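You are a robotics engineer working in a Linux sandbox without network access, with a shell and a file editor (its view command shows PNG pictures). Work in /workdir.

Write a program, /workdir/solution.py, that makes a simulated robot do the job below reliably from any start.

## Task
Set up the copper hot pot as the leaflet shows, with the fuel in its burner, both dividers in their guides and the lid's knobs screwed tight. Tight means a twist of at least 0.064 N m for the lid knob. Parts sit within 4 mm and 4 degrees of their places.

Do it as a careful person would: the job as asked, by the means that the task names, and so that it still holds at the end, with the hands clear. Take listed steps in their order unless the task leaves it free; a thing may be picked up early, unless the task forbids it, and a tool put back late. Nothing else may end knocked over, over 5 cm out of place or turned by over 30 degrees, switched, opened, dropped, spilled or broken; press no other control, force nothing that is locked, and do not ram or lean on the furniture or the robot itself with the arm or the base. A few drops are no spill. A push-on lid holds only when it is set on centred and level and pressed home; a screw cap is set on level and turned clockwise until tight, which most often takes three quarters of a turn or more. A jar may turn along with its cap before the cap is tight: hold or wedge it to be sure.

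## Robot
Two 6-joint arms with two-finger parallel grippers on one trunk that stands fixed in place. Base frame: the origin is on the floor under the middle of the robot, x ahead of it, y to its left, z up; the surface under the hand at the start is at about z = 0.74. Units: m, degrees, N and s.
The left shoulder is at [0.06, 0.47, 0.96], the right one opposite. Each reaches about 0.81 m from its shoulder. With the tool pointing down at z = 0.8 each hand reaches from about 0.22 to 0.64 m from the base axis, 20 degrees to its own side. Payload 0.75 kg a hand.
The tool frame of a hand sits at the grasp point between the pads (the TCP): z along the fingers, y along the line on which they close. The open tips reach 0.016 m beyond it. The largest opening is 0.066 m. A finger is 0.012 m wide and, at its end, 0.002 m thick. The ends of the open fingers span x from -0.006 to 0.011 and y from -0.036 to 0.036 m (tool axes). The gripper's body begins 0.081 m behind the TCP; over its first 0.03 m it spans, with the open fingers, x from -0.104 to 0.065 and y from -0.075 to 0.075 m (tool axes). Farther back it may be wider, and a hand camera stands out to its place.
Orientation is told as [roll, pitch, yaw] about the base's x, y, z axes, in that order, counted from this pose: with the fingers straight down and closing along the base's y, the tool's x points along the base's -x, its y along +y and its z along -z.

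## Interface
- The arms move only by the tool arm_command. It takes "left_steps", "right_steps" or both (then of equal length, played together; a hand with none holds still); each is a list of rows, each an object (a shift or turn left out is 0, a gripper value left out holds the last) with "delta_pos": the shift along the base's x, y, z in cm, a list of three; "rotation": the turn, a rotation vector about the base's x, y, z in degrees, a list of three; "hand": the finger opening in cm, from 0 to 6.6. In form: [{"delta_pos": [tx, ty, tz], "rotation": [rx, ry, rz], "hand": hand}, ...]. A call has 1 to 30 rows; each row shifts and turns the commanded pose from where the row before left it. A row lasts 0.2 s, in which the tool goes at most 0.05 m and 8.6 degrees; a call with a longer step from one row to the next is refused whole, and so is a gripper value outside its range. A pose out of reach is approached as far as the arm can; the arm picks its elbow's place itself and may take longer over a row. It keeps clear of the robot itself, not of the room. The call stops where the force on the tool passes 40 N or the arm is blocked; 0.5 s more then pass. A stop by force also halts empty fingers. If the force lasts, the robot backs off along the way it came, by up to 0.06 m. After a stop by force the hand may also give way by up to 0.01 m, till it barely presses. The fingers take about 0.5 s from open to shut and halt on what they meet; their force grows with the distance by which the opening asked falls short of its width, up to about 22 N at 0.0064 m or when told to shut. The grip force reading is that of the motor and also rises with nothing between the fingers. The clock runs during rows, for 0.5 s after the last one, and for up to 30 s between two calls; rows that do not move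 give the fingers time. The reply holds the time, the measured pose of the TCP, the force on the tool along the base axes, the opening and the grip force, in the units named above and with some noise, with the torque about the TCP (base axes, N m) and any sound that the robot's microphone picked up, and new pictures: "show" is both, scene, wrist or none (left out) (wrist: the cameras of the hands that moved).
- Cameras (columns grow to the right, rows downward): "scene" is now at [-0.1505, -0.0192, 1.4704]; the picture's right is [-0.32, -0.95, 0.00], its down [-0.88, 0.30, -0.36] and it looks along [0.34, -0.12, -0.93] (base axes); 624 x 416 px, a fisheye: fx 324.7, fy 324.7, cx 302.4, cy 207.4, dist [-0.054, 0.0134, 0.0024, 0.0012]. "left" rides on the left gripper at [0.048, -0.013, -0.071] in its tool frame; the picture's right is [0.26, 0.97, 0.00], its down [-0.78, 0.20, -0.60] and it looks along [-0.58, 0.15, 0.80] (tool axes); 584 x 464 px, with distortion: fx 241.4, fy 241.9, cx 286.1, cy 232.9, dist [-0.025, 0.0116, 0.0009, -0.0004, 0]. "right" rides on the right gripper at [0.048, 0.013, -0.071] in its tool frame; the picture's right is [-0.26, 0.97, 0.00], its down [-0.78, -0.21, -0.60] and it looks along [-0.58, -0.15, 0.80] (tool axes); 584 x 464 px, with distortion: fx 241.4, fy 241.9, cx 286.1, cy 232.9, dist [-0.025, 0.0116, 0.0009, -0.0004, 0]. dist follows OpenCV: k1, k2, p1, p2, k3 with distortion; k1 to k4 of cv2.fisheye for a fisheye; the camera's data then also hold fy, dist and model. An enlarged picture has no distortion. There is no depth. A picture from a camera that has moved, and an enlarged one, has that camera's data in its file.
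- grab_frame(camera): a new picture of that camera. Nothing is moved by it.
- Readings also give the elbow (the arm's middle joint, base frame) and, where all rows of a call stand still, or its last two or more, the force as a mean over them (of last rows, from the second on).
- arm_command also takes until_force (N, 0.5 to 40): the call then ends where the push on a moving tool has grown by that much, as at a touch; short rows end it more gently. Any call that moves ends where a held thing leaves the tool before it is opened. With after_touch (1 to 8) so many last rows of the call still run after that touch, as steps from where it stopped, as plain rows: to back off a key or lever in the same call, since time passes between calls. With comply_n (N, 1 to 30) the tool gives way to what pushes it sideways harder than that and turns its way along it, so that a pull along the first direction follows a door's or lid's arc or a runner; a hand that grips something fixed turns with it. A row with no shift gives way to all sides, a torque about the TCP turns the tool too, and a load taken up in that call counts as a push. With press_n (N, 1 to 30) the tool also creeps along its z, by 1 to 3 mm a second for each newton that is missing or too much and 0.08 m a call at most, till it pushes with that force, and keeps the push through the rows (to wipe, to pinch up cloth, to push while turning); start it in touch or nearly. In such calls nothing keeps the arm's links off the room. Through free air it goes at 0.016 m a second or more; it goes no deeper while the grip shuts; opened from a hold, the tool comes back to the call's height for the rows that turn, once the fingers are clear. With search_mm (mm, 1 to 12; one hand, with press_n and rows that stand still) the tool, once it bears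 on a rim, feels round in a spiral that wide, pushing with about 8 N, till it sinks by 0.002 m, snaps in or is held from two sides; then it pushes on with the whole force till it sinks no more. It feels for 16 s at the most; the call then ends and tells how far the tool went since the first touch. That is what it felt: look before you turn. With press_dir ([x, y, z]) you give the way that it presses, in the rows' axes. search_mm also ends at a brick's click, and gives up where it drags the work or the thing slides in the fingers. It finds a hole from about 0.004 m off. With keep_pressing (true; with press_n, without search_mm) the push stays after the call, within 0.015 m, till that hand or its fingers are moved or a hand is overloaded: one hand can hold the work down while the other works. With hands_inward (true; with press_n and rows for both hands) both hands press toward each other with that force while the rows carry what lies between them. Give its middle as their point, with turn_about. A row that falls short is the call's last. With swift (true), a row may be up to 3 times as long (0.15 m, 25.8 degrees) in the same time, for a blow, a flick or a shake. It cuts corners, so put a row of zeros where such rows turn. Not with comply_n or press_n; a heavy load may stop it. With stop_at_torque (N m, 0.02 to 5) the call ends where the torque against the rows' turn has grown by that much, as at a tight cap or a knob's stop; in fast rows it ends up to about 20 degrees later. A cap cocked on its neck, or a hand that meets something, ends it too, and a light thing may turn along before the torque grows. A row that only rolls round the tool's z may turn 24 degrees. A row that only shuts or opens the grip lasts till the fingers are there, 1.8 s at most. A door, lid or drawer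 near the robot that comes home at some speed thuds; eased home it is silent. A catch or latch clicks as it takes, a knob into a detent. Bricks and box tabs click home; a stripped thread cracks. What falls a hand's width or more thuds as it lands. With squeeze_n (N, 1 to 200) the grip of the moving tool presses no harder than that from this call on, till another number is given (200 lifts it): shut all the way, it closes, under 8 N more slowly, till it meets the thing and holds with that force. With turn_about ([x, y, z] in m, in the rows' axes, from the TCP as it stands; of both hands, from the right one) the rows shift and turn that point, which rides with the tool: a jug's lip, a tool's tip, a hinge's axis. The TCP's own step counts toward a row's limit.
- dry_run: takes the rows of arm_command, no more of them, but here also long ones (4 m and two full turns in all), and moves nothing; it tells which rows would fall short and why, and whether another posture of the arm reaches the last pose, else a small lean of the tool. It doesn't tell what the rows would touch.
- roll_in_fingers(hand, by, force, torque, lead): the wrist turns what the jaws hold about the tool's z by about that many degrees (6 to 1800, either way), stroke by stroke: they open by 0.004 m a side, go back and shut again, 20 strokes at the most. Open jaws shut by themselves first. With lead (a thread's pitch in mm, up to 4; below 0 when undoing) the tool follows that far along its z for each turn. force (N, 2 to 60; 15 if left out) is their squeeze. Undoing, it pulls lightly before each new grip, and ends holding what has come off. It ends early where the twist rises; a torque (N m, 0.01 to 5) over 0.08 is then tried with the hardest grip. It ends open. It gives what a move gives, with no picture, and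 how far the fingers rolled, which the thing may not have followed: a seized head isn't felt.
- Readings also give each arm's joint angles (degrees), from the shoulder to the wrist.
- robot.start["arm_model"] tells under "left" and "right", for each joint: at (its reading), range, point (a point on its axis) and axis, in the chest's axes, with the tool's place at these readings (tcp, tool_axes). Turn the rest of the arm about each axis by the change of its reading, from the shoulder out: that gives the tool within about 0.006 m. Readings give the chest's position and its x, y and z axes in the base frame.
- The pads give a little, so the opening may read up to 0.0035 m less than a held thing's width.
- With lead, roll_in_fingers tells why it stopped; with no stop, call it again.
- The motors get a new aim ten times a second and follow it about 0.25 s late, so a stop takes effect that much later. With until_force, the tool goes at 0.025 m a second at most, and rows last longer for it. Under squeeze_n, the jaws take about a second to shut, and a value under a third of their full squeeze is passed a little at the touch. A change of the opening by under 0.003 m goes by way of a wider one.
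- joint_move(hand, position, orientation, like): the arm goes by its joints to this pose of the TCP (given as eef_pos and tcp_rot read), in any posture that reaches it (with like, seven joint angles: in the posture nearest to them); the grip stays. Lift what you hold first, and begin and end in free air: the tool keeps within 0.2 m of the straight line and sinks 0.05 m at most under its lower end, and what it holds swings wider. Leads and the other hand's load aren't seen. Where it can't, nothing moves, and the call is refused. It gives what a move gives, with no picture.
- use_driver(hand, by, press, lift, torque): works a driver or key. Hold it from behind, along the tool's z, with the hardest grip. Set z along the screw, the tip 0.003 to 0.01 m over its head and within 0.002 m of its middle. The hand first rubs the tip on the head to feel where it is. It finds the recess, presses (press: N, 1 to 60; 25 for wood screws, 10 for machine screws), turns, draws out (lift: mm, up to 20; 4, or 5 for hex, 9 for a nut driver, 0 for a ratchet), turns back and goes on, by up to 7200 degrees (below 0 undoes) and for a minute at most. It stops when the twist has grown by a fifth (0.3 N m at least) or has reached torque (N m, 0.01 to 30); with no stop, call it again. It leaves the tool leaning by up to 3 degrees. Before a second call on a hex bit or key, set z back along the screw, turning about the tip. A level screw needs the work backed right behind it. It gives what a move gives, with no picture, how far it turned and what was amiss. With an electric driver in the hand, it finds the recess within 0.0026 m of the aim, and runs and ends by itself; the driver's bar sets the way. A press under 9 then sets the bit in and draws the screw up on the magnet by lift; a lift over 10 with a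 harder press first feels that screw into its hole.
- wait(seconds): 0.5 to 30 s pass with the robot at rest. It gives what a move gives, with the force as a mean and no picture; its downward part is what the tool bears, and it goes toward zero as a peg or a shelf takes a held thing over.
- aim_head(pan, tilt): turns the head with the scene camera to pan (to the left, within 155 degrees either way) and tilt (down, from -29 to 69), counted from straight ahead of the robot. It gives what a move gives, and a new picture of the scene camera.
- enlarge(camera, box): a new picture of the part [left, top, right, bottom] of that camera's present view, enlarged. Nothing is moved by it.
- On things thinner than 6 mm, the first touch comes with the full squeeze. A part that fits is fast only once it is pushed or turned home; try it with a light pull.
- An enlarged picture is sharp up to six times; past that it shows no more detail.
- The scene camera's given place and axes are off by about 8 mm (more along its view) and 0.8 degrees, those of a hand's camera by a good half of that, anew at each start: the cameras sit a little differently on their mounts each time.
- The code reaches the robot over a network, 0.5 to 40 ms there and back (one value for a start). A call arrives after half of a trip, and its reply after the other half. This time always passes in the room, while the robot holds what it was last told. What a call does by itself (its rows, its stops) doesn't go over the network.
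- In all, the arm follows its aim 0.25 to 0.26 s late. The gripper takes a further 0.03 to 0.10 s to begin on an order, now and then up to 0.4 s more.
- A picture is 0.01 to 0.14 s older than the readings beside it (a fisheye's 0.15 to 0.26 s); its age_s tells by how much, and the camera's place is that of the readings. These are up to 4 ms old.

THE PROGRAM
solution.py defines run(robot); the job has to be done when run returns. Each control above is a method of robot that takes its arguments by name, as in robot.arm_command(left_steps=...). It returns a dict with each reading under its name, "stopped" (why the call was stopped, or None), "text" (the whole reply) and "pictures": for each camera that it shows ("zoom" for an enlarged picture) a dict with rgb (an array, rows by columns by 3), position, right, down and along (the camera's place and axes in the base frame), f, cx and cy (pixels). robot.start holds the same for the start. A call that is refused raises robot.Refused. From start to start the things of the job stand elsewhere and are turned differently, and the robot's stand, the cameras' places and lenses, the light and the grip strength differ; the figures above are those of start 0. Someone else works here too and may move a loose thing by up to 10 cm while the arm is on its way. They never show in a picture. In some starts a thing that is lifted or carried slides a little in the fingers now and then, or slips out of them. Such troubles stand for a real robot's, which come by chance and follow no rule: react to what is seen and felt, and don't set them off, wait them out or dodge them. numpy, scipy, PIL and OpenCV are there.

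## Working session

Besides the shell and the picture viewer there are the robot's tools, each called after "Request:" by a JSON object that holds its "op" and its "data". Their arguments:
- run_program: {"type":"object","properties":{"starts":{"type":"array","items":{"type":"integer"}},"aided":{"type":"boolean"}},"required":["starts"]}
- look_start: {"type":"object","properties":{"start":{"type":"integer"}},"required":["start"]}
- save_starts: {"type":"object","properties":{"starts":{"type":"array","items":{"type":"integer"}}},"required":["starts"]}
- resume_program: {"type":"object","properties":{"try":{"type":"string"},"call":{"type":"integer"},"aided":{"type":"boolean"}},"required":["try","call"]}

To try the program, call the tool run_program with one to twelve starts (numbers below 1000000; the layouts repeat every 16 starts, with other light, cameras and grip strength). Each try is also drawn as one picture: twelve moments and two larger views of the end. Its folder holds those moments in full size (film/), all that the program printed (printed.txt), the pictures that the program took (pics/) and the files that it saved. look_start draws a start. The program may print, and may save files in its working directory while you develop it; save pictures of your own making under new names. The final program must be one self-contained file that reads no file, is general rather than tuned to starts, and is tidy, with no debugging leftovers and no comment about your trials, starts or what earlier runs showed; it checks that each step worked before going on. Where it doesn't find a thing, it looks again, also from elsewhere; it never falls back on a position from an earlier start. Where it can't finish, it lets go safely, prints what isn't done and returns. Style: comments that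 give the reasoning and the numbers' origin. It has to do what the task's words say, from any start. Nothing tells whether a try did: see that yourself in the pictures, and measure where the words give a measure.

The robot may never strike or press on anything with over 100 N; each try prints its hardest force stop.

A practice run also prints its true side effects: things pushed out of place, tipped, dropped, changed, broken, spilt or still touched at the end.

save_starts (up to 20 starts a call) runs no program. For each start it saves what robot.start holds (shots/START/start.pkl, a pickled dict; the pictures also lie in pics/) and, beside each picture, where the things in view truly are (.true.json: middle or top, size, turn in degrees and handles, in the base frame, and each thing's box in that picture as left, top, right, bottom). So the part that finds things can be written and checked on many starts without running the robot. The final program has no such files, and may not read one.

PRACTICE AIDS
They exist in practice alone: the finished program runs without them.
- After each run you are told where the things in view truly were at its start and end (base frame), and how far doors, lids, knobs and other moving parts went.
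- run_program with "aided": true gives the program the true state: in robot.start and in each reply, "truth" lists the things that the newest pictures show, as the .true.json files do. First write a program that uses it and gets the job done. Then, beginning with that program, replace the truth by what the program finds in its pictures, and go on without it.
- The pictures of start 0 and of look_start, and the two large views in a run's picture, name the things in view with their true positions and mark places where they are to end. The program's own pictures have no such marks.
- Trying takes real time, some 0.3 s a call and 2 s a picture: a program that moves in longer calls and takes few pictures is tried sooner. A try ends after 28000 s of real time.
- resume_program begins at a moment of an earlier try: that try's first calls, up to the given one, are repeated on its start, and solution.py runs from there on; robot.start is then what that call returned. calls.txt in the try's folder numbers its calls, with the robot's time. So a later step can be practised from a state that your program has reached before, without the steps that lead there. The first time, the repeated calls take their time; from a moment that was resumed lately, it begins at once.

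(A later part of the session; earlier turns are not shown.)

```bash
cd /workdir; cat src/50_table.py src/60_planning.py
```

```text
# ---------------------------------------------------------------- the map of the table

AREA = np.array([[0.14, -0.70], [0.92, 0.76]])    # corners of what the arms reach, and a bit more
SEEN = 0.42      # a part's true pose matches 0.5 to 0.9 of its outline; a wrong one 0.1 to 0.35
GONE = 0.22


class Moved(Trouble):
    """A thing is not where the map has it."""


def cells_over(low, high, cell):
    return [np.array([x, y, TABLE]) for x in np.arange(low[0] + cell / 2, high[0], cell)
            for y in np.arange(low[1] + cell / 2, high[1], cell)]


class Table:
    """Where everything is. The head stays still, so its camera ties the map together;
    each picture from a hand tells where that hand truly is among the things."""

    def __init__(self, robot, arms):
        self.robot, self.arms = robot, arms
        self.parts = [Part(kind, np.eye(4)) for kind in LEAFLET_ORDER]
        for part in self.parts:
            part.lost = True
        self.trays, self.furniture, self.edge = [], [PLATE], None
        robot.aim_head(pan=0, tilt=52)    # this puts the whole table in the middle of the picture
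        picture = robot.grab_frame(camera="scene")["pictures"]["scene"]
        self.head = Body(told_pose(picture))
        self.wide_view = View(picture, self.head, np.eye(4))

    def part(self, kind):
        return next(p for p in self.parts if p.kind is kind)

    @property
    def known(self):
        return [p for p in self.parts if not p.lost]

    @property
    def stack(self):
        return [p for p in self.parts if p.seated]

    @property
    def racks(self):
        return [thing for thing in self.furniture if thing.kind is RACK]

    @property
    def screens(self):
        """Everything that can hide something else."""
        return self.obstacles() + [arm.hand for arm in self.arms]

    def obstacles(self, but=None):
        return [b for b in self.known + self.furniture + self.trays if b is not but]

    def into_trays(self, place):
        """How far a place lies inside a tray's outline; negative outside."""
        return max((TRAY_HALF - np.abs(apply(inverse(t.T), place)[:2])).min() for t in self.trays) if self.trays else -1

    def into_table(self, place):
        return cv2.pointPolygonTest(self.edge, (float(place[0]), float(place[1])), True)

    def floor_at(self, place):
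        return np.array([place[0], place[1], TABLE + TRAY_FLOOR * (self.into_trays(place) > 0)])

    # -- the head's camera

    def zoom(self, middle, size):
        corner = np.clip(np.round(middle - size / 2), 0, self.wide_view.size - size).astype(int)
        box = [*corner.tolist(), *(corner + size).tolist()]
        picture = self.robot.enlarge(camera="scene", box=box)["pictures"]["zoom"]
        return View(picture, self.head, inverse(told_pose(self.wide_view.picture)) @ told_pose(picture))

    def close_up(self, point):
        return self.zoom(self.wide_view.project(point), 96)

    def finder(self, low, high):
        """Photograph an area in tiles of 124 pixels, which are enlarged five times."""
        pixels = self.wide_view.project(np.array(cells_over(low, high, 0.02)))
        first, last = pixels.min(0) - 5, pixels.max(0) + 5
        counts = np.ceil((last - first) / 118).astype(int)
        tiles = [self.zoom(first + (last - first) * (np.array(index) + 0.5) / counts, 124)
                 for index in np.ndindex(*counts)]
        return Finder(overhead(tiles, low, high))

    def find_furniture(self, finder):
        """The trays, the rack and the leaflet, which all face the robot, and the table's edge."""
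        self.trays, self.furniture = [], [PLATE]
        turns = [rot_z(a * DEG) for a in range(-21, 22, 3)]
        for tray in finder.guesses(TRAY, turns, cells_over(*AREA, 0.2), 0.2, 10 * MM, 30):
            if len(self.trays) < 2 and all(length(tray.at - other.at) > 0.3 for other in self.trays):
                if finder.refine(tray, [], (14, 8, 4, 2), tilt=0.1) > 0.15:
                    self.trays.append(tray)
        on_trays = [self.floor_at(c) for c in cells_over(*AREA, 0.07) if self.into_trays(c) > 0]
        for kind, cells, cell, step in ((LEAFLET, cells_over(*AREA, 0.2), 0.2, 5 * MM), (RACK, on_trays, 0.09, 3 * MM)):
            fits = [(finder.refine(guess, [], (8, 4, 2), tilt=0.1), guess)
                    for guess in finder.guesses(kind, turns, cells, cell, step)]
            self.furniture += [thing for match, thing in sorted(fits, key=lambda f: -f[0])[:1] if match > 0.25]
        marble = cv2.morphologyEx((finder.materials["marble"][::4, ::4] > 0.5).astype(np.uint8),
                                  cv2.MORPH_OPEN, np.ones((5, 5)))
        rows, columns = np.nonzero(marble)
        points = finder.ground(4 * np.stack([columns, rows], 1))
        marble[rows, columns] = ~PLATE.hides(points - [8 * MM, 0, 0], self.head.at)
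        labels = ndimage.label(marble)[0][rows, columns]
        large = (np.bincount(labels) > 0.08 * len(labels))[labels] & (labels > 0)
        self.edge = cv2.convexHull(points[large, :2].astype(np.float32))

    def candidates(self, finder, kind, turns, cells, cell):
        """Fitted poses of a kind of part, each with how well it fits."""
        fits = []
        for guess in finder.guesses(kind, turns, cells, cell, count=8):
            if all(length(guess.centre - other.centre) > 4 * MM or len(turns) > 1 for _, other in fits):
                guess.T = resting(kind, guess.T[:3, :3], self.floor_at(guess.centre))
                if kind in (POT, LID):
                    finder.refine(guess, self.screens, (6, 4, 2))
                    finder.turn_to_fit(guess)
                fits.append((finder.refine(guess, self.screens, (5, 3, 2, 1.5)), guess))
        return fits

    def recognise(self, finder, low, high):
        """Look for the lost parts, standing upright; the large ones first, since their
        rings and holes look like the small ones."""
        cells = [self.floor_at(c) for c in cells_over(low, high, 0.06)]
        for large in (True, False):
            fits = []
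            for kind in dict.fromkeys(p.kind for p in self.parts if p.lost and (p.kind.radius > 0.05) == large):
                if kind is DIVIDER:
                    slots = [Part(kind, rack.T @ slot) for rack in self.racks for slot in RACK_SLOTS]
                    fits += [(finder.refine(guess, self.screens, colour=False) + 0.1, guess) for guess in slots]
                else:
                    fits += self.candidates(finder, kind, [np.eye(3)], cells, 0.06)
            self.adopt(fits)

    def adopt(self, fits):
        for match, guess in sorted(fits, key=lambda fit: -fit[0]):
            part = next((p for p in self.parts if p.lost and p.kind is guess.kind), None)
            if part and match > SEEN and all(overlap(guess, other) < 5 * MM for other in self.known):
                part.T, part.anchor, part.lost = guess.T, guess.T, False

    def level_head(self, view):
        """Correct the told pose of the head's camera: the parts stand level on a known height."""
        beliefs = [Belief(self.head, np.array([1, 1, 12]), np.array([1.5, 1.5, 0.1]))]
        for part in self.known:
            T = resting(part.kind, rot_z(yaw_of(part.T)), self.floor_at(part.at))
            beliefs.append(Belief(part, np.array([50, 50, 0.5]), np.array([0.5, 0.5, 3]), T))
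        fit_poses([(view, p) for p in self.known], beliefs, self.screens, (4, 3, 2, 1.5, 1))
        for part in self.known:
            part.anchor = part.T

    def survey(self):
        """Make the map, in two rounds, since the first only serves to level the camera."""
        finder = self.finder(*AREA)
        for _ in range(2):
            for part in self.parts:
                part.lost = True
            self.find_furniture(finder)
            self.recognise(finder, *AREA)
            if self.known:
                self.level_head(finder.view)

    def update(self):
        """Check the map against new pictures, and find again what has moved."""
        finder = self.finder(*AREA)
        for part in self.known:
            if not part.seated and all(part is not arm.held for arm in self.arms):
                part.lost = finder.refine(part, self.screens, colour=part.kind is not DIVIDER) < SEEN
                part.anchor = part.T
        self.recognise(finder, *AREA)

    # -- the hands' cameras

    def matched(self, views, bodies):
        """The share of these bodies' outlines that is found in the views, and their number of points."""
        outlines = [Outline(view, body, self.screens) for view in views for body in bodies]
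        count = sum(len(o) for o in outlines)
        return sum(o.match() * len(o) for o in outlines) / max(count, 1), count

    def locate_hand(self, arm, view, marks):
        """Set the hand's pose so that its picture shows the marks where the map has them."""
        hand, expected = arm.hand, arm.hand.T
        best = (0.0, expected)
        # Before the arm's errors are learnt, the picture may be off by 10 mm and 8 degrees.
        for reach, shift, turn in ((14, 3, 1.2), (60, 9, 4))[len(arm.sightings) < 3:]:
            hand.T = expected
            outlines = [o for o in (Outline(view, m, self.screens, 7) for m in marks) if len(o) > 5]
            if not outlines:
                break
            points = np.vstack([apply(o.body.T, o.points) for o in outlines])
            spread = np.array([shift] * 3 + [turn] * 3) * TWIST_UNITS
            middle, slopes = view.project(points).mean(0), []
            for twist in np.diag(spread):
                hand.T = nudged(expected, 0.01 * twist)
                slopes.append((view.project(points).mean(0) - middle) / 0.01)
            for offset in likely_shifts(outlines, reach, 2 if reach < 20 else 5):
                hand.T = nudged(expected, spread * (offset @ np.linalg.pinv(slopes)))
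                fit_poses([(view, o.body) for o in outlines], [Belief(hand, shift, turn, expected)],
                          self.screens, (3, 2, 1.2) if reach < 20 else (7, 5, 3, 2, 1.2))
                surprise = length(twist_between(expected, hand.T) / spread)
                best = max(best, (self.matched([view], marks)[0] - 0.01 * surprise, hand.T), key=lambda b: b[0])
            if best[0] > SEEN + 0.08:
                break
        hand.T = best[1] if best[0] > SEEN - 0.05 else expected
        return best[0] > SEEN - 0.05

    def refit(self, views, part, starts, shift, turn, frame=None):
        """Fit one part from each of these poses, until one fits well; keeps the best. The first
        is the expected one, and is first tried with a narrow search, which cannot stray."""
        best = (-1.0, part.T)
        for tries, start in enumerate(starts[:1] + starts):
            part.T = start
            fit_poses([(v, part) for v in views], [Belief(part, shift, turn, frame=frame)], self.screens,
                      (6, 4, 2.5, 1.5, 1) if tries else (2, 1.4, 1))
            best = max(best, (self.matched(views, [part])[0] - 0.02 * min(tries, 2), part.T), key=lambda b: b[0])
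            if best[0] > 0.6:
                break
        part.T = best[1]
        return best[0]

    def locate_held(self, arm, views):
        """A part may slide along the pads or pivot between them."""
        pivot = arm.hand.T @ pose(TIP)
        slides = [(0, z, a) for z in (0, 4, 8, -4) for a in (0, -7, 7)] + [(-4, 0, 0), (4, 0, 0)]
        starts = [pivot @ pose([x * MM, 0, z * MM], rot_y(a * DEG)) @ pose(-TIP) @ arm.hold for x, z, a in slides]
        match = self.refit(views, arm.held, starts, (2.5, 0.5, 2.5), (1.5, 4, 1.5), pivot)
        if match > SEEN - 0.1:
            arm.hold = inverse(arm.hand.T) @ arm.held.T
        arm.held.T = arm.hand.T @ arm.hold
        return Belief(arm.held, (1.5, 0.4, 1.5), (1, 2, 1), parent=arm.hand, frame=pivot)

    def look(self, arm, target=None, with_head=False, doubtful=None):
        """Measure the hand, what it holds and the parts near it against each other.

        target must be seen where the map has it; doubtful is a part that may be well off its pose.
        """
        picture = self.robot.grab_frame(camera=arm.side)["pictures"][arm.side]
        view = View(picture, arm.hand, arm.mount)
        tips = apply(arm.hand.T, TIP)
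        views = [view] + ([self.close_up((tips + 2 * target.centre) / 3)] if with_head else [])
        marks = [p for p in self.known + self.racks if p not in (arm.held, doubtful) and length(p.at - tips) < 0.4]
        located = self.locate_hand(arm, view, marks)
        beliefs = [Belief(arm.hand, 3, 1) if located else Belief(arm.hand, 2, 0.5)]
        if arm.held:
            beliefs.append(self.locate_held(arm, views))
        if doubtful:
            tilts = [nudged(doubtful.T, np.r_[0, 0, rise, rot_z(a)[:, 0] * rise / doubtful.kind.radius])
                     for rise in (3 * MM, 6 * MM) for a in np.arange(4) * np.pi / 2]
            self.refit(views, doubtful, [doubtful.T, shifted(doubtful.T, 6 * MM * UP)] + tilts, 3, 4)
            beliefs.append(Belief(doubtful, 3, 4))
        outlines = [Outline(v, p, self.screens) for v in views for p in marks]
        pairs = [(o.view, o.body) for o in outlines if o.match() > 0.25 or (o.body is target and len(o))]
        beliefs += [Belief(p, (1.2, 1.2, 0.4), (0.4, 0.4, 1.5), p.anchor)
                    for p in dict.fromkeys(body for _, body in pairs)]
        pairs += [(v, p) for v in views for p in (arm.held, doubtful) if p]
        covariance = fit_poses(pairs, beliefs, self.screens, (2, 1.4, 1))[arm.hand]
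        if arm.held:
            arm.hold = inverse(arm.hand.T) @ arm.held.T
        if located or (with_head and arm.held):
            arm.learn(covariance)
        arm.note(arm.reply)
        if target:
            match, count = self.matched(views, self.stack if target.seated else [target])
            if count > 25 and match < GONE:
                raise Moved(f"the {target.kind.name} is not where it was")
        return views


# ---------------------------------------------------------------- planning

TURNS = [pose(0, rot_z(a * DEG)) for a in range(0, 360, 15)]
EASY = 3.0       # the effort of a move that needs no second thought


class Relief:
    """The heights of some bodies as seen from above, grown by each of four margins."""

    CELL = 1.5 * MM
    MARGINS = np.array([1, 3, 6, 11])    # in cells
    CORNER, SHAPE = np.array([0.0, -0.9]), np.array([660, 1200])

    def __init__(self, bodies):
        heights = np.full(self.SHAPE, TABLE, np.float32)
        for body in bodies:
            points = apply(body.T, body.kind.fine_skin)
            np.maximum.at(heights.ravel(), self.cells(points), points[:, 2].astype(np.float32))
        discs = [cv2.getStructuringElement(cv2.MORPH_ELLIPSE, (2 * m + 1, 2 * m + 1)) for m in self.MARGINS]
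        self.grown = np.stack([cv2.dilate(heights, disc).ravel() for disc in discs], 1)

    def cells(self, points):
        index = np.clip(((points[:, :2] - self.CORNER) / self.CELL).astype(int), 0, self.SHAPE - 1)
        return index[:, 0] * self.SHAPE[1] + index[:, 1]

    def lifts(self, points):
        """How far the points have to rise to keep each margin."""
        return (self.grown[self.cells(points)] - points[:, 2:]).max(0) + self.MARGINS * self.CELL


def arm_skin(arm, T):
    """Points on the hand, without its fingers, and under the forearm."""
    q = arm.backward(T)
    fore = pose(arm.shoulder + arm.wrist(T), rot_z(q[0]) @ rot_y(q[1] + q[2]))
    return np.vstack([apply(T, HAND_SKIN), apply(fore, FOREARM_SKIN)])


def grasps(kind, lean=None):
    """The ways to hold a part, as the tool's poses in its frame, but for turns about its axis."""
    lean = kind.lean if lean is None else lean
    sides = TURNS[::12] if kind.grip[1] else TURNS[:1]    # a wall is pinched with either finger inside
    return [pose(kind.grip + [x * MM, 0, TIP_HALF_WIDTH * abs(np.sin(tilt * DEG))]) @ side
            @ tool_pose(0, 0, tilt * DEG)
            for tilt in (0, 10, 20, 30, 40, 50, 60, -10, -20) if abs(tilt) <= lean
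            for x in ((0, -7, 7) if kind is DIVIDER else (0,)) for side in sides]


def effort(arm, relief, kind, T, grasp):
    """The price of holding a part at T, and of getting there from above: for a joint near its
    limit, for leaning fingers, a close shave or a blocked view. It is infinite where it cannot be done."""
    tool = T @ grasp
    lean = np.arccos(np.clip(-tool[2, 2], -1, 1))
    price = np.inf if lean > 63 * DEG or abs(tool[2, 1]) > 0.3 else arm.strain(tool)
    if price == np.inf:
        return price
    fingers = relief.lifts(apply(tool, finger_skin(round(kind.opening / MM))))
    body = relief.lifts(arm_skin(arm, tool))
    price += np.array([np.inf, 1.2, 0.3, 0])[fingers > 0].sum() + np.array([np.inf, 4, 1.2, 0.3])[body > 0].sum()
    if price < np.inf:
        price += 2.5 * (relief.lifts(apply(tool, np.linspace(TIP, arm.mount[:3, 3], 12)[2:]))[0] > 0)
        rise = max(fingers[-1], body[-1], relief.lifts(apply(T, kind.skin))[-1])
        price += 0.7 * arm.strain(shifted(tool, rise * UP), 0.7 * GIVE)
    off_middle = abs((apply(grasp, TIP) - kind.middle) @ np.cross(grasp[:3, 1], UP))
    return price + (lean / (35 * DEG)) ** 2 + off_middle / (30 * MM)


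def efforts(arms, relief, kind, T, ways):
    """The effort for each arm, each way to hold a part at T, and each turn of that about its axis."""
    return np.array([[[effort(arm, relief, kind, T @ turn, way) for turn in TURNS] for way in ways] for arm in arms])


def best_move(kind, picks, places, free):
    """The least effort of picking and placing with one grasp, and its index among the picks.
    If `free`, the part may end turned any way; else only by half a turn."""
    total = picks + np.min([np.roll(places, turn, 2) for turn in range(0, 24, 1 if free else 12)], 0)
    if kind is DIVIDER:
        total[..., np.arange(24) % 12 > 0] = np.inf
    return total.min(), np.unravel_index(total.argmin(), total.shape)


def route(arm, table, goal, opening):
    """Poses that lead the hand over everything to `goal`, or to above it.

    The wrist swings about the shoulder, and what is held stays level. It is carried no higher
    than needed, and round things rather than over them, so that a slip does little harm.
    """
    def polar(T):
        wrist = arm.wrist(T)
        swing, heading = np.arctan2(wrist[1], wrist[0]), np.arctan2(-T[0, 1], T[1, 1])
        roll = -arm.backward(T)[5]
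        return (np.array([swing, length(wrist[:2]), wrist[2], roll + wrapped(heading - swing - roll)]),
                pose(0, rot_z(-heading) @ T[:3, :3]))

    (first, first_lean), (last, last_lean) = polar(arm.hand.T), polar(goal)
    change = twist_between(first_lean, last_lean)
    relief, own = Relief(table.obstacles(but=arm.held)), finger_skin(round(opening / MM))
    if arm.held:
        own = np.vstack([own, apply(arm.hold, arm.held.kind.skin)])
    step, spare, slope = (14 * MM, 4 * MM, 1.5) if arm.held else (25 * MM, 20 * MM, 0.8)
    routes = []
    for bow in (0, -0.05, 0.05, -0.1, 0.1, -0.16):
        way = length((last - first) * [max(first[1], last[1]) + 0.05, 1, 0, 0.13]) + 0.2 * length(change)
        count = int((way + abs(bow)) / step) + 2
        poses, needs = [], []
        for share in np.linspace(0, 1, count):
            swing, reach, height, roll = first + share * (last - first)
            wrist = arm.shoulder + rot_z(swing) @ [reach + bow * np.sin(np.pi * share), 0, height]
            T = pose(wrist, rot_z(swing + roll)) @ nudged(first_lean, share * change) @ pose(arm.links[2] * UP)
            poses.append(T)
            needs.append(T[2, 3] + spare + relief.lifts(np.vstack([apply(T, own), arm_skin(arm, T)]))[-1])
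        needs[0], needs[-1] = max(needs[0], poses[0][2, 3]), max(needs[-1], goal[2, 3])
        apart = np.abs(np.arange(count) - np.arange(count)[:, None])
        heights = (np.array(needs) - slope * step * (apart - 1).clip(0)).max(1)    # the arm cuts corners
        poses = [shifted(T, (z - T[2, 3]) * UP) for T, z in zip(poses, heights)]
        price = sum(T[2, 3] - TABLE + 0.05 + (arm.strain(T, GIVE) == np.inf)
                    + 0.5 * bool(arm.held and table.into_table(T[:3, 3]) < 0.04) for T in poses)
        routes.append((price, poses))
    return min(routes, key=lambda entry: entry[0])[1]
```

```bash
cd /workdir; cat src/70_handling.py src/80_job.py
```

```text
# ---------------------------------------------------------------- picking and placing

class Goal:
    """A pose for a part: on the table, or riding on the part `parent`."""

    def __init__(self, T, parent=None, is_seat=False, free=True):
        self.parent, self.is_seat = parent, is_seat
        self.free = free    # the part may be turned any way about its axis
        self.local = inverse(parent.T) @ T if parent else T

    @property
    def T(self):
        return self.parent.T @ self.local if self.parent else self.local


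class Hands:
    """The arms at work. Every approach is made in stages, with a look after each."""

    def __init__(self, table):
        self.table, self.arms = table, table.arms

    def go(self, arm, goal, opening=None):
        """Take the hand to `goal`, or to as low over it as is safe, and set the fingers there."""
        poses = route(arm, self.table, goal, max(arm.opening, opening or 0))
        arm.glide(*poses, step=(26 if arm.held else 40) * MM, opening=opening)

    def rest(self, but=None):
        for arm in self.arms:
            if arm is not but and np.abs(arm.q - arm.rest).max() > 8 * DEG:
                self.go(arm, arm.true_pose(arm.rest))

    def travel(self, arm, goal, opening=None):
        self.rest(but=arm)
        self.go(arm, goal, opening)

    def calibrate(self, arm):
        """Look at the table from five postures, to learn the errors of the arm's readings."""
        for x, y, z, yaw, tilt in ((0.30, 0.40, 0.96, -10, -10), (0.36, 0.30, 0.94, -70, -10),
                                   (0.33, 0.10, 0.92, -10, 0), (0.38, 0.04, 0.92, -50, 20),
                                   (0.38, 0.20, 0.94, 50, 0)):
            self.travel(arm, tool_pose([x, y * arm.sign, z], yaw * arm.sign * DEG, tilt * DEG))
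            self.table.look(arm)
        if len(arm.sightings) < 3:
            raise Trouble(f"the {arm.side} hand's camera does not recognise the table")

    def take_hold(self, arm, part, grasp):
        kind, table = part.kind, self.table
        top = apply(part.T, kind.skin)[:, 2].max() - apply(part.T @ grasp, TIP)[2]
        self.travel(arm, shifted(part.T @ grasp, (top + 35 * MM) * UP), kind.opening)
        table.look(arm, part)
        arm.glide(shifted(part.T @ grasp, (top + 7 * MM) * UP))
        table.look(arm, part)
        arm.settle(shifted(part.T @ grasp, (top + 6 * MM) * UP), across=1, up=3, turn=1.5)
        arm.glide(shifted(part.T @ grasp, 1.5 * MM * UP), step=4 * MM)
        table.look(arm, part)
        arm.settle(part.T @ grasp, across=0.7, up=0.9, turn=0.8)
        if length(apply(arm.hand.T, TIP) - apply(part.T @ grasp, TIP)) > 3.5 * MM:
            raise Trouble(f"the fingers do not get round the {kind.name}")
        arm.grip(0, squeeze_n=200)
        if abs(arm.opening - kind.width) > min(3 * MM, 0.6 * kind.width):
            raise Trouble(f"the fingers missed the {kind.name}")
        hold = inverse(arm.hand.T) @ part.T
        arm.held, arm.hold = part, shifted(hold, -apply(hold @ grasp, TIP) * [0, 1, 0])    # the pads centre it
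        part.seated = False

    def check_hold(self, arm):
        kind = arm.held.kind
        if arm.opening < 0.4 * kind.width:
            raise Trouble(f"the {kind.name} has slipped out of the fingers")

    def pick(self, arm, part, grasp):
        self.take_hold(arm, part, grasp)
        arm.load = part.kind.weight
        arm.glide(shifted(arm.hand.T, 20 * MM * UP), step=4 * MM)
        self.check_hold(arm)
        self.table.look(arm)

    def let_go(self, arm):
        """Take the strain off the arm, open the fingers and draw them up past the part."""
        part = arm.held
        arm.load = 0.0
        arm.relax()
        arm.held, part.anchor = None, part.T
        arm.grip(part.kind.opening)
        top = apply(part.T, part.kind.skin)[:, 2].max() - apply(arm.hand.T, TIP)[2]
        arm.glide(shifted(arm.hand.T, (top + 15 * MM) * UP), step=5 * MM)

    def lower(self, arm, goal):
        """Carry the held part to a goal and lower it in; the fingers keep their hold."""
        part, table = arm.held, self.table
        kind, relief = part.kind, Relief(table.obstacles(but=part))
        depth, drop = (kind.depth, kind.drop) if goal.is_seat else (0, 0)
        turns = TURNS if goal.free else TURNS[::12]
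        prices = [effort(arm, relief, kind, shifted(goal.T, (drop + 2 * MM) * UP) @ t, inverse(arm.hold)) for t in turns]
        if min(prices) == np.inf:
            raise Trouble(f"the {kind.name} cannot be set down as it is held")
        turn = turns[int(np.argmin(prices))]

        def over(height):
            return shifted(goal.T @ turn @ inverse(arm.hold), height * UP)

        def look():
            self.check_hold(arm)
            table.look(arm, goal.parent, with_head=goal.parent is not None)

        def line_up(height, across):
            arm.glide(over(height), step=5 * MM)
            for _ in range(5):
                look()
                miss = twist_between(part.T, over(height) @ arm.hold)
                if length(miss[:2]) < 1.5 * across * MM and length(miss[3:]) < 1.3 * DEG:
                    break
                arm.settle(over(height), across, up=2, turn=0.8, point=arm.hold[:3, 3])

        self.travel(arm, over(depth + 15 * MM))
        look()
        if kind is LID and goal.parent:    # its collar passes the chimney's bead from 42 to 23 mm up
            line_up(47 * MM, 0.6)
            line_up(33 * MM, 0.8)
        line_up(depth + 5 * MM, 0.5 if goal.is_seat else 1.5)
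        arm.glide(over(drop - (0 if drop else 1.0 * MM)), step=2.5 * MM, touching=True)
        for _ in range(3):
            look()
            if part.at[2] - goal.T[2, 3] < drop + 1.5 * MM:
                break
            arm.settle(over(drop - 1.0 * MM), 0.5, up=1.5, pulses=3, point=arm.hold[:3, 3])

    def inspect(self, arm, part):
        """Measure a part from its side with the hand's camera, and from the front with the head's."""
        side = np.array([-0.02, (0.09 + 0.7 * part.kind.radius) * arm.sign, 0.03])
        self.travel(arm, tool_pose(part.centre + side, -80 * DEG * arm.sign, 5 * DEG), WIDE_OPEN)
        self.table.look(arm, part, with_head=True, doubtful=part)
        part.anchor = part.T

    def place(self, arm, goal):
        part = arm.held
        self.lower(arm, goal)
        self.let_go(arm)
        part.T = shifted(aligned(part.T, UP, UP), (goal.T[2, 3] - part.at[2]) * UP)
        self.inspect(arm, part)

    def drag(self, arm, part, grasp, shift):
        """Pull a heavy part over the table. The soft arm trails, so it is sent on by as much."""
        self.take_hold(arm, part, grasp)
        end = shifted(arm.hand.T, shift)
        lead = 0.0
        for _ in range(4):
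            arm.glide(shifted(end, min(lead, 25 * MM) * unit(shift)), step=4 * MM, touching=True)
            behind = (end[:3, 3] - arm.hand.at) @ unit(shift)
            if behind < 3 * MM:
                break
            lead += 0.7 * behind
        part.T = resting(part.kind, rot_z(yaw_of(part.T)), self.table.floor_at(part.at))
        arm.hold = inverse(arm.hand.T) @ part.T
        self.let_go(arm)
        self.inspect(arm, part)


# ---------------------------------------------------------------- the job

class Job:
    def __init__(self, table, hands):
        self.table, self.hands, self.arms = table, hands, table.arms
        self.base, self.site = table.part(BASE), None

    # -- where things go

    def choose_site(self):
        """Where to build. Upright fingers reach 0.55 m from the shoulder, and the left hand needs
        them for the far divider and knob; the right hand reaches 0.62 m with little lean.
        The base is pulled no farther than that calls for."""
        table, start, best = self.table, self.base.at, (np.inf, self.base.at)
        least = min(-table.into_trays(start) - MM, BASE.radius + 6 * MM)
        for site in [start] + cells_over(start[:2] - [0.33, 0.15], start[:2] + [0.06, 0.15], 6 * MM):
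            left, right = (length((site - arm.shoulder)[:2]) for arm in self.arms)
            price = (length(site - start) / 0.1 + 0.3 * (site is not start)
                     + (max(left - 0.495, 0) / 0.01) ** 2 + (max(right - 0.59, 0) / 0.04) ** 2
                     + (max(BASE.radius + 6 * MM - table.into_table(site), 0) / 0.008) ** 2)
            if price < best[0] and all(-table.into_trays(p) >= least for p in np.linspace(start, site, 12)):
                best = min(best, (price + 0.5 * len(self.in_the_way(site)), site), key=lambda b: b[0])
        return best[1]

    def from_track(self, place, site):
        """How far a place is from the base's way to the site."""
        return length((np.linspace(self.base.at, site, 30) - place)[:, :2]).min() - BASE.radius

    def in_the_way(self, site):
        ahead = unit(site - self.base.at)
        return [p for p in self.table.known if p is not self.base and (p.centre - self.base.at)[:2] @ ahead[:2] > 0
                and self.from_track(p.centre, site) < p.kind.radius + 8 * MM]

    def seats(self, kind, parent):
        """The places of a kind of part on the part under it."""
        if kind is POT:    # turned so that dividers and knobs are equally far for the left arm
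            axes = rot_z(self.arms[0].bearing(parent.at) - 45 * DEG - yaw_of(parent.T))
            return [parent.T @ pose(kind.seat, axes)]
        return [parent.T @ turn @ pose(kind.seat) for turn in TURNS[::24 // LEAFLET_ORDER.count(kind)]]

    def scene_when_due(self, part):
        """The part that this one goes on, and all else that will stand about when its turn comes."""
        earlier = LEAFLET_ORDER[:LEAFLET_ORDER.index(part.kind)]
        stack = {BASE: self.base if self.base.seated else Part(BASE, pose(self.site))}
        for kind in earlier[1:]:
            real = self.table.part(kind)
            stack[kind] = real if real.seated else Part(kind, self.seats(kind, stack[kind.on])[0])
        others = [b for b in self.table.obstacles(but=part) if b.kind not in earlier]
        return stack[part.kind.on], Relief(others + list(stack.values()))

    def free_seat(self, part, parent):
        """Of two seats the farther comes first, while the way to it is open."""
        taken = [p.at for p in self.table.known if p.kind is part.kind and p.seated]
        free = [T for T in self.seats(part.kind, parent) if all(length(T[:3, 3] - at) > 0.03 for at in taken)]
        T = max(free, key=lambda T: T[0, 3] + (length(T[:3, 3] - part.at) < 0.02))
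        return Goal(T, parent, is_seat=True, free=part.kind.is_round)

    def free_spots(self, part, relief):
        """Flat, open places on the table and trays, clear of the base's way; handy ones first."""
        table, kind, spots = self.table, part.kind, []

        def price(place):
            reach = min(length((place - arm.shoulder)[:2]) for arm in self.arms)
            return (length((place - part.at)[:2]) + 2 * max(reach - 0.48, 0) + 2 * max(0.33 - reach, 0)
                    + 3 * max(0.18 - length(place - self.site), 0) * (kind not in (CUP, FUEL, RING)))

        for place in sorted(cells_over(*AREA, 0.02), key=price):
            if (table.into_table(place) > kind.radius + 25 * MM
                    and self.from_track(place, self.site) > kind.radius + 20 * MM
                    and all(length(place - spot) > 45 * MM for spot in spots)
                    and relief.lifts(kind.skin + table.floor_at(place))[2] < 11 * MM):
                spots.append(place)
                yield Goal(pose(table.floor_at(place)))

    # -- how they get there

    def plan(self, part, must_move=False):
        """The next move of a part: (price of its whole way, arm, grasp, goal). The goal is its
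        seat, or a stop on the way where it can be taken up again, by either hand, more easily."""
        kind, ways = part.kind, grasps(part.kind)
        parent, later = self.scene_when_due(part)

        def rate(relief, T):
            return efforts(self.arms, relief, kind, T, ways)

        def best(picks, targets):
            price, (arm, way, turn), goal = min(((*best_move(kind, picks, places, goal.free), goal)
                                                 for goal, places in targets), key=lambda move: move[0])
            return price, self.arms[arm], TURNS[turn] @ ways[way], goal

        seat = self.free_seat(part, parent)
        targets = [(seat, rate(later, shifted(seat.T, (kind.drop + MM) * UP)))]
        if kind is KNOB:    # only upright fingers can screw it on; leaning ones can leave it on the lid
            targets[0][1][:, 1:] = np.inf
            for turn in TURNS[3::6]:
                stop = Goal(parent.T @ turn @ pose(KNOB.seat), parent)
                there = rate(later, stop.T)
                targets.append((stop, there + best(there, targets[:1])[0] + 1))
        move = best(rate(later, part.T), targets)
        if must_move or move[0] > min(places.min() for _, places in targets) + EASY:
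            now, tried = Relief(self.table.obstacles(but=part)), 0
            picks = rate(now, part.T)
            move = (np.inf,) + move[1:] if must_move else move
            for stop in self.free_spots(part, now) if picks.min() < np.inf and kind is not DIVIDER else ():
                onward = best(rate(later, stop.T), targets)[0] + 2 + 3 * length(stop.T[:3, 3] - part.at)
                move = min(move, best(picks, [(stop, rate(now, stop.T) + onward)]), key=lambda m: m[0])
                tried += 1
                if tried >= (8 if move[0] < np.inf else 40):
                    break
        if move[0] == np.inf:
            raise Trouble(f"no hand can get the {kind.name} to its place")
        return move

    def move(self, part, price, arm, grasp, goal):
        self.hands.pick(arm, part, grasp)
        self.hands.place(arm, goal)
        if goal.is_seat:
            self.confirm(part, goal.T)

    def confirm(self, part, seat):
        """A part that has caught on a rim stands 6 mm or more too high on one side."""
        off = inverse(seat) @ part.T
        high = off[2, 3] + part.kind.radius * tilt_of(off)
        turned = 0 if part.kind.is_round or part.kind is POT else abs(wrapped(yaw_of(off), np.pi))
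        part.seated = bool(length(off[:2, 3]) < 3.5 * MM and high < 3.5 * MM and turned < 2.5 * DEG)
        if not part.seated:
            raise Trouble(f"the {part.kind.name} does not sit right")
        level = seat @ pose(off[:3, 3] * [1, 1, 0], rot_z(yaw_of(off)))
        part.T = part.anchor = aligned(level, UP, UP)

    def pull_base(self):
        """Pull the base one stretch toward the site, by the leading point of its outer ring;
        held anywhere else it swivels."""
        base, ways = self.base, grasps(BASE)
        relief, shift = Relief(self.table.obstacles(but=base)), (self.site - base.at) * [1, 1, 0]
        base.T = base.anchor = pose(base.at, rot_z(np.arctan2(shift[1], shift[0]) - 90 * DEG))
        pulls = []
        for stretch in (0.11, 0.07, 0.04):
            pull = shift / np.ceil(length(shift) / stretch)
            for arm, way, turn in itertools.product(self.arms, ways, (0, 1, -1)):
                price = max(effort(arm, relief, BASE, shifted(base.T, s * pull) @ TURNS[turn], way)
                            for s in np.linspace(0, 1, 6))
                pulls.append((price + abs(turn) - 20 * length(pull), arm, TURNS[turn] @ way, pull))
        price, arm, grasp, pull = min(pulls, key=lambda p: p[0])
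        if price == np.inf:
            raise Trouble("no hand can pull the base within reach")
        self.hands.drag(arm, base, grasp, pull)

    def step(self, part):
        """Do the next thing that leads to this part being in its place."""
        if part is self.base:
            self.site = self.choose_site()
            if length((self.site - part.at)[:2]) < 8 * MM:
                part.seated = True
            elif blockers := self.in_the_way(self.site):
                self.move(blockers[0], *self.plan(blockers[0], must_move=True))
            else:
                self.pull_base()
            return
        if part.kind is STAND:    # from here on the hot pot is tall: clear away what it would shut in
            for late in self.table.known:
                if late.kind in (KNOB, PIPE, CAP):
                    move = self.plan(late)
                    if not move[-1].parent:
                        return self.move(late, *move)
        self.move(part, *self.plan(part))

    def work(self):
        for _ in range(40):
            part = next((p for p in self.table.parts if not p.seated), None)
            if part is None:
                return
            try:
                self.step(part)
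            except Moved:
                for arm in self.arms:
                    self.hands.rest(arm)
                self.table.update()


def prepare(robot):
    arms = [Arm(robot, side) for side in ("left", "right")]
    for arm in arms:
        arm.jump(arm.rest)
    table = Table(robot, arms)
    table.survey()
    hands = Hands(table)
    for arm in arms[::-1]:
        hands.calibrate(arm)
    return Job(table, hands)


def run(robot):
    prepare(robot).work()
```

```bash
cd /workdir; cat dev/harness.py dev/lib.py dev/ed.py dev/solution_dev.py dev/tr.py dev/layouts.py dev/t_plan.py
```

```text
"""dev wrapper: logging, overlays, state snapshots for resume"""
import os
os.environ['OMP_NUM_THREADS']='1'
import lib, traceback
from lib import *
from PIL import Image
cv2.setNumThreads(1)
KN={'base':BASE,'cup':CUP,'tablet':FUEL,'ring':RING,'stand':STAND,'pot':POT,'divider':DIVIDER,'lid':LID,'pipe':PIPE,'cap':CAP,'knob':KNOB}
def nm(p): return p.kind.name.split()[-1] if p else '-'
def f1(v,u=MM): return '['+' '.join('%.1f'%x for x in np.asarray(v)/u)+']'
class Spy:
    def __init__(s,r): s.r=r; s.start=r.start; s.Refused=r.Refused; s.n=0; s.truth=None; s.t=r.start['t']; s.log=open('log.txt','w',buffering=1); s.t0=time.time()
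    def __getattr__(s,k):
        f=getattr(s.r,k)
        def g(**kw):
            rep=f(**kw); s.n+=1; s.t=rep.get('t',s.t)
            if rep.get('truth'): s.truth=rep['truth']
            snd=[l for l in rep['text'].split('\n') if 'sound' in l.lower() or 'heard' in l.lower()]
            if snd or rep.get('stopped'): L('   !!',snd,rep.get('stopped'))
            return rep
        return g
R=None
def L(*a): print('%d'%R.n,*a,file=R.log)
SHARED={k:v for k,v in vars(lib).items() if isinstance(v,Kind) or v is PLATE}
class P(pickle.Pickler):
    def persistent_id(s,o): return 'R' if o is R else 'big' if isinstance(o,np.ndarray) and o.size>200000 else next((k for k,v in SHARED.items() if v is o),None) if isinstance(o,(Kind,Part)) else None
class U(pickle.Unpickler):
    def persistent_load(s,k): return R if k=='R' else SHARED.get(k)
def load_state(f):
    n,job=U(open(f,'rb')).load()
    for p in job.table.parts: p.solids=p.kind.solids
    for a in job.arms: a.__dict__.setdefault('bias',np.zeros(6))
    return n,job
def snapshot(job):
    rep=R.wait(seconds=0.5); P(open('state_%04d_%.1f.pkl'%(R.n,rep['t']),'wb')).dump((R.n,job))
def true_of(p):
    c=[t for t in R.truth or [] if KN.get(t['name'].split()[-1]) is p.kind]
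    return min(c,key=lambda t:length(np.array(t['centre'])-p.centre)) if c else None
def wrap(cls,name,before=None,after=None):
    if not hasattr(cls,name): return
    f=getattr(cls,name)
    def g(self,*a,**k):
        c=before(self,*a,**k) if before else None; out=None
        try: out=f(self,*a,**k); return out
        finally:
            if after: after(c,out,self,*a,**k)
    setattr(cls,name,g)
VIEWS=[]
_vi=View.__init__
def vi(s,*a): _vi(s,*a); VIEWS.append(s); del VIEWS[:-2]
View.__init__=vi
def look_b(T,arm,target=None,with_head=False,doubtful=None,**k): VIEWS.clear(); P(open('pre_%04d.pkl'%(R.n+1+with_head),'wb')).dump((T,arm,target,with_head,doubtful,k)); return arm.hand.T@pose(TIP),arm.hold,target.T if target else None
def look_a(c,out,T,arm,target=None,with_head=False,doubtful=None,**k):
    views=list(VIEWS); d=twist_between(c[0],arm.hand.T@pose(TIP)); s='   look hand%s %.1fd'%(f1(d[:3]),length(d[3:])/DEG)
    M=lambda p:'/'.join('%.2f'%T.matched([v],[p])[0] for v in views)
    if target: s+=' | %s m%s d%s'%(nm(target),M(target),f1(target.at-c[2][:3,3]))
    p=arm.held or doubtful
    if p:
        s+=' | %s m%s tilt%.1f'%(nm(p),M(p),tilt_of(p.T)/DEG)
        if arm.held: d=twist_between(c[1],arm.hold); s+=' dh%s %.1fd'%(f1(d[:3]),length(d[3:])/DEG)
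        if target and target is not p:
            s+=' rel%s'%f1(p.centre-target.centre); a,b=true_of(p),true_of(target)
            if a and b: s+=' err%s tt%s'%(f1(p.centre-target.centre-np.array(a['centre'])+b['centre']),a['tilt'])
    L(s)
    if not getattr(R,'replay',0): pickle.dump(([dict(v.picture,rgb=cv2.imencode('.png',v.picture['rgb'],[16,1])[1]) for v in views],R.truth),open('pic_%04d.pkl'%R.n,'wb'))
    near=[b for b in T.known if length(b.at-arm.hand.at)<.25]
    ims=[overlay(v,near,T.screens) for v in views]
    if ims:
        h=max(i.shape[0] for i in ims); Image.fromarray(np.hstack([np.pad(i,((0,h-i.shape[0]),(0,0),(0,0))) for i in ims])).save('look_%04d.jpg'%R.n,quality=88)
wrap(Table,'look',look_b,look_a)
def settle_a(c,out,arm,T,*a,point=TIP,**k):
    d=twist_between(T@pose(point),arm.hand.T@pose(point))
    if R.n>c or not out: L('   settle',out,R.n-c,f1(d[:3]),'%.1fd'%(length(d[3:])/DEG))
wrap(Arm,'settle',lambda *a,**k:R.n,settle_a)
wrap(Arm,'grip',None,lambda c,o,arm,op,*a,**k:L('   grip %.1f -> %.1f'%(op/MM,arm.opening/MM)))
wrap(Arm,'play',lambda arm,*a,**k:(arm.q,arm.aim),lambda c,o,arm,aims,*a,**k:pickle.dump(dict(n=R.n,side=arm.side,q0=c[0],aim0=c[1],aims=np.array(aims),q=arm.q,load=arm.load,held=nm(arm.held),force=arm.reply[arm.side+'_contact_force'],torque=arm.reply[arm.side+'_torque']),open('trace.pkl','ab')))
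def desc(T): return '%d/%d'%(round(np.arctan2(-T[0,1],T[1,1])/DEG),round(np.arcsin(-T[2,0])/DEG))
wrap(Hands,'take_hold',lambda H,arm,part,grasp,*a,**k:L('  take',arm.side,nm(part),f1(part.at),desc(part.T@grasp)))
wrap(Hands,'lower',lambda H,arm,goal,*a,**k:L('  lower',nm(arm.held),'on',nm(goal.parent),goal.is_seat,f1(goal.T[:3,3])))
wrap(Job,'confirm',lambda J,part,seat:L('  confirm',nm(part),f1((inverse(seat)@part.T)[:3,3]),'tilt %.1f yaw %.1f'%(tilt_of(inverse(seat)@part.T)/DEG,wrapped(yaw_of(inverse(seat)@part.T),np.pi)/DEG)))
def step_b(J,part): snapshot(J); L('STEP',nm(part),'t=%.0f real=%.0f'%(R.t,time.time()-R.t0))
wrap(Job,'step',step_b)
_ti=Trouble.__init__
def ti(s,*a): _ti(s,*a); R and L('TROUBLE',*a)
Trouble.__init__=ti
def begin(robot):
    global R
    R=Spy(robot)
    if robot.start['t']>0:
        f=sorted(glob.glob('/workdir/runs/*/state_*_%.1f.pkl'%robot.start['t']))[-1]; R.n,job=load_state(f); print('resumed',f); return R,job
    return R,None
def run(robot):
    R,job=begin(robot)
    try: job.work() if job else lib.run(R)
    except Exception: print(traceback.format_exc()[-300:]); L(traceback.format_exc())
    print('calls',R.n,'real %.0f s'%(time.time()-R.t0))
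import glob,pickle,sys,json,time
sys.path.insert(0,'/workdir/dev')

for _f in sorted(glob.glob('/workdir/src/*.py')):
    exec(compile(open(_f).read(),_f,'exec'),globals())
from plot import plot,grid
def overlay(view,bodies,others=(),scale=1,gap=5,crop=None,gamma=0.8):
    im=view.picture['rgb']; im=(255*(im/255)**gamma).astype('u1')
    im=cv2.resize(im,None,fx=scale,fy=scale,interpolation=cv2.INTER_CUBIC)
    for b in bodies:
        o=Outline(view,b,others,gap)
        if len(o)<8: continue
        o.match(); w=o.misses(max(1.0,0.4*MM/o.pixel))[1]
        for p,k in zip((o.pixels+.5)*scale-.5,w):
            cv2.circle(im,(int(p[0]*16),int(p[1]*16)),10,(0,255,255) if k>0.4 else (255,0,255),-1,cv2.LINE_AA,4)
    return im
import glob
def path(n): return glob.glob('/workdir/src/%s_*.py'%n)[0] if isinstance(n,int) else n
def sub(n,*pairs):
    p=path(n); s=open(p).read()
    for a,b in zip(pairs[::2],pairs[1::2]):
        assert a in s,(p,a); s=s.replace(a,b)
    open(p,'w').write(s)
def between(n,a,b,text):
    p=path(n); s=open(p).read(); i=s.index(a); j=s.index(b,i) if b else len(s); open(p,'w').write(s[:i]+text+s[j:])
import sys; sys.path.insert(0,'/workdir/dev')
from harness import run
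from lib import *
def trace(d):
    out=[]; f=open(f'/workdir/runs/{d}/trace.pkl','rb')
    try:
        while 1: out.append(pickle.load(f))
    except EOFError: return out
np.set_printoptions(suppress=True,linewidth=200,precision=2,floatmode='fixed',sign=' ')
if __name__=='__main__':
    for t in trace('017_start0')[:48]:
        A=t['aims']
        if len(A)==2 and np.abs(A[1]-t['aim0']).max()>0: print(t['n'],'want',(A[1]-t['aim0'])/.85/DEG,'got',(t['q']-t['q0'])/DEG,'lag',(t['q']-A[1])/DEG)
        elif len(A)>3: print(t['n'],t['side'][0],'FOLLOW dir',np.sign(A[-2]-A[-1]).astype(int),'lag',(t['q']-A[-1])/DEG)
    for tag,q,load,rec in pickle.load(open('/workdir/runs/018_start0/band.pkl','rb'))[8:10]: print(rec[:,1]/DEG)
from sv import *
class Fake:
    def aim_head(s,**k): pass
    def grab_frame(s,camera): return {'pictures':{camera:s.start['pictures']['scene']}}
_arms=None
def things(s):
    seen={}
    for c in ['scene','left','right']:
        for t in json.load(open(f'/workdir/shots/{s}/pics/000_{c}.true.json'))['things']: seen[(t['name'],tuple(t['centre']))]=t
    return list(seen.values())
def layout(s):
    global _arms
    r=Fake(); r.start=pickle.load(open(f'/workdir/shots/0/start.pkl','rb'))
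    _arms=_arms or [Arm(r,h) for h in ('left','right')]
    T=Table(r,_arms); th=things(s); B=true_parts(th)
    for p in T.parts:
        b=next((b for b in B if b.kind is p.kind),None)
        if b: B.remove(b); p.T=p.anchor=b.T; p.lost=False
    mk=lambda k,t:Part(k,pose([*t['centre'][:2],TABLE],rot_z((t['yaw']+90)*DEG)))
    T.trays=[mk(TRAY,t) for t in th if 'tray' in t['name']]
    if s==9: T.trays.append(Part(TRAY,pose([0.464,0.37,TABLE],rot_z(-2*DEG))))
    D=[p for p in T.known if p.kind is DIVIDER]
    T.furniture=[PLATE,Part(RACK,pose((D[0].at+D[1].at)/2,rot_z(yaw_of(D[0].T)+np.pi/2)))]
    rt=min(T.trays,key=lambda t:t.at[1])
    T.furniture.append(Part(LEAFLET,pose([{6:.868,8:.81,3:.778,10:.786,11:.85,13:.82}.get(s,.80),.06,TABLE])))
    e={6:.273,11:.281,13:.278}.get(s,.23); y=rt.at[1]+.28
    T.edge=np.array([[e,y-.6],[e,y+.6],[1,y+.6],[1,y-.6]],np.float32)[:,None]
    return T
def draw(T,extra=(),lines=()):
    im=np.full((260,440,3),255,'u1'); f=lambda P:np.c_[(0.72-P[:,1])*320,(0.92-P[:,0])*320].astype(int)
    C={'green':(170,220,180),'brass':(200,170,0),'copper':(210,110,50),'steel':(130,130,150),'pink':(255,120,180),'black':(0,0,0),'wood':(220,180,120),'paper':(230,230,230)}
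    cv2.polylines(im,[f(T.edge[:,0])],True,(0,0,0))
    for b in T.trays+T.furniture+T.known:
        P=f(apply(b.T,b.kind.fine_skin)); P=P[(P>=0).all(1)&(P<[440,260]).all(1)]; im[P[:,1],P[:,0]]=C[b.kind.colour]
    for c,r in extra: cv2.circle(im,tuple(f(np.array([c]))[0].tolist()),int(r*320),(255,0,0))
    for l in lines: cv2.polylines(im,[f(np.array(l))],False,(0,0,255))
    return im
if __name__=='__main__':
    ims=[]
    for s in range(16):
        T=layout(s); J=Job(T,None); t=time.time(); site=J.choose_site()
        print(s,[p.kind.name for p in T.parts if p.lost],site[:2].round(3),'drag %.0f'%(length(site-J.base.at)/MM),[round(length((site-a.shoulder)[:2]),3).item() for a in T.arms],[p.kind.name for p in J.in_the_way(site)],'%.1fs'%(time.time()-t))
        ims.append(draw(T,[(site,.08),(site,.155)])); cv2.putText(ims[-1],str(s),(5,20),0,.7,(0,0,0))
    grid(ims,4,'/workdir/pics/l.png')
from layouts import *
def desc(T): return '%d/%d'%(round(np.arctan2(-T[0,1],T[1,1])/DEG),round(np.arcsin(-T[2,0])/DEG))
class FH:
    def pick(s,arm,part,grasp): s.part=part; s.out+=' %s%s(%s)'%(arm.side[0].upper(),part.kind.name.split()[-1],desc(part.T@grasp))
    def place(s,arm,goal): s.part.T=goal.T; s.out+='' if goal.is_seat else '>lid' if goal.parent else '>(%.2f,%.2f)'%tuple(goal.T[:2,3])
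    def drag(s,arm,part,grasp,pull): s.out+=' %sdrag%.0f(%s)'%(arm.side[0].upper(),length(pull)/MM,desc(part.T@grasp)); part.T=shifted(part.T,pull)
for s in range(int(sys.argv[1]),int(sys.argv[2])):
    T=layout(s); H=FH(); H.out=''; J=Job(T,H); t=time.time()
    def mv(part,price,arm,grasp,goal): H.pick(arm,part,grasp); H.place(arm,goal); part.seated=goal.is_seat; H.out+='%.1f'%price
    J.move=mv
    try:
        for k in range(30):
            p=next((p for p in T.parts if not p.seated),None)
            if p is None: break
            J.step(p)
    except Trouble as e: H.out+=' FAIL '+str(e)
    print(s,H.out,'%.0fs'%(time.time()-t),flush=True)
```

```bash
cd /workdir; grep -n "STEP\|TROUBLE" runs/019_start0/log.txt; tail -32 runs/019_start0/log.txt | cut -c1-200
```

```text
11:36 STEP base t=84 real=130
21:58 STEP base t=120 real=175
22:59 STEP cup t=121 real=176
37:89 STEP tablet t=170 real=246
54:123 STEP ring t=212 real=337
71:163 STEP stand t=265 real=466
87:196 STEP pot t=324 real=599
111:255 TROUBLE the pot does not sit right
247    settle False 3 [0.0 -0.7 0.1] 0.1d
249    look hand[2.0 0.2 -1.4] 0.2d | stand m0.00/0.00 d[0.0 0.0 0.0] | pot m0.66/0.25 tilt0.5 dh[-0.8 -0.1 0.1] 0.4d rel[1.9 -0.8 83.1] err[6.9 4.2 -10.9] tt2
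251    grip 61.5 -> 61.2
255    look hand[-0.3 -0.3 1.5] 0.2d | pot m0.61/0.60 d[-5.3 -1.5 4.7] | pot m0.61/0.60 tilt3.9
255   confirm pot [4.0 -1.8 4.7] tilt 3.9 yaw 0.7
255 TROUBLE the pot does not sit right
255 Traceback (most recent call last):
  File "/workdir/dev/harness.py", line 94, in run
    try: job.work() if job else lib.run(R)
                                ~~~~~~~^^^
  File "/workdir/src/80_job.py", line 196, in run
    prepare(robot).work()
    ~~~~~~~~~~~~~~~~~~~^^
  File "/workdir/src/80_job.py", line 176, in work
    self.step(part)
    ~~~~~~~~~^^^^^^
  File "/workdir/dev/harness.py", line 44, in g
    try: out=f(self,*a,**k); return out
             ~^^^^^^^^^^^^^
  File "/workdir/src/80_job.py", line 168, in step
    self.move(part, *self.plan(part))
    ~~~~~~~~~^^^^^^^^^^^^^^^^^^^^^^^^
  File "/workdir/src/80_job.py", line 120, in move
    self.confirm(part, goal.T)
    ~~~~~~~~~~~~^^^^^^^^^^^^^^
  File "/workdir/dev/harness.py", line 44, in g
    try: out=f(self,*a,**k); return out
             ~^^^^^^^^^^^^^
  File "/workdir/src/80_job.py", line 129, in confirm
    raise Trouble(f"the {part.kind.name} does not sit right")
lib.Trouble: the pot does not sit right
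```

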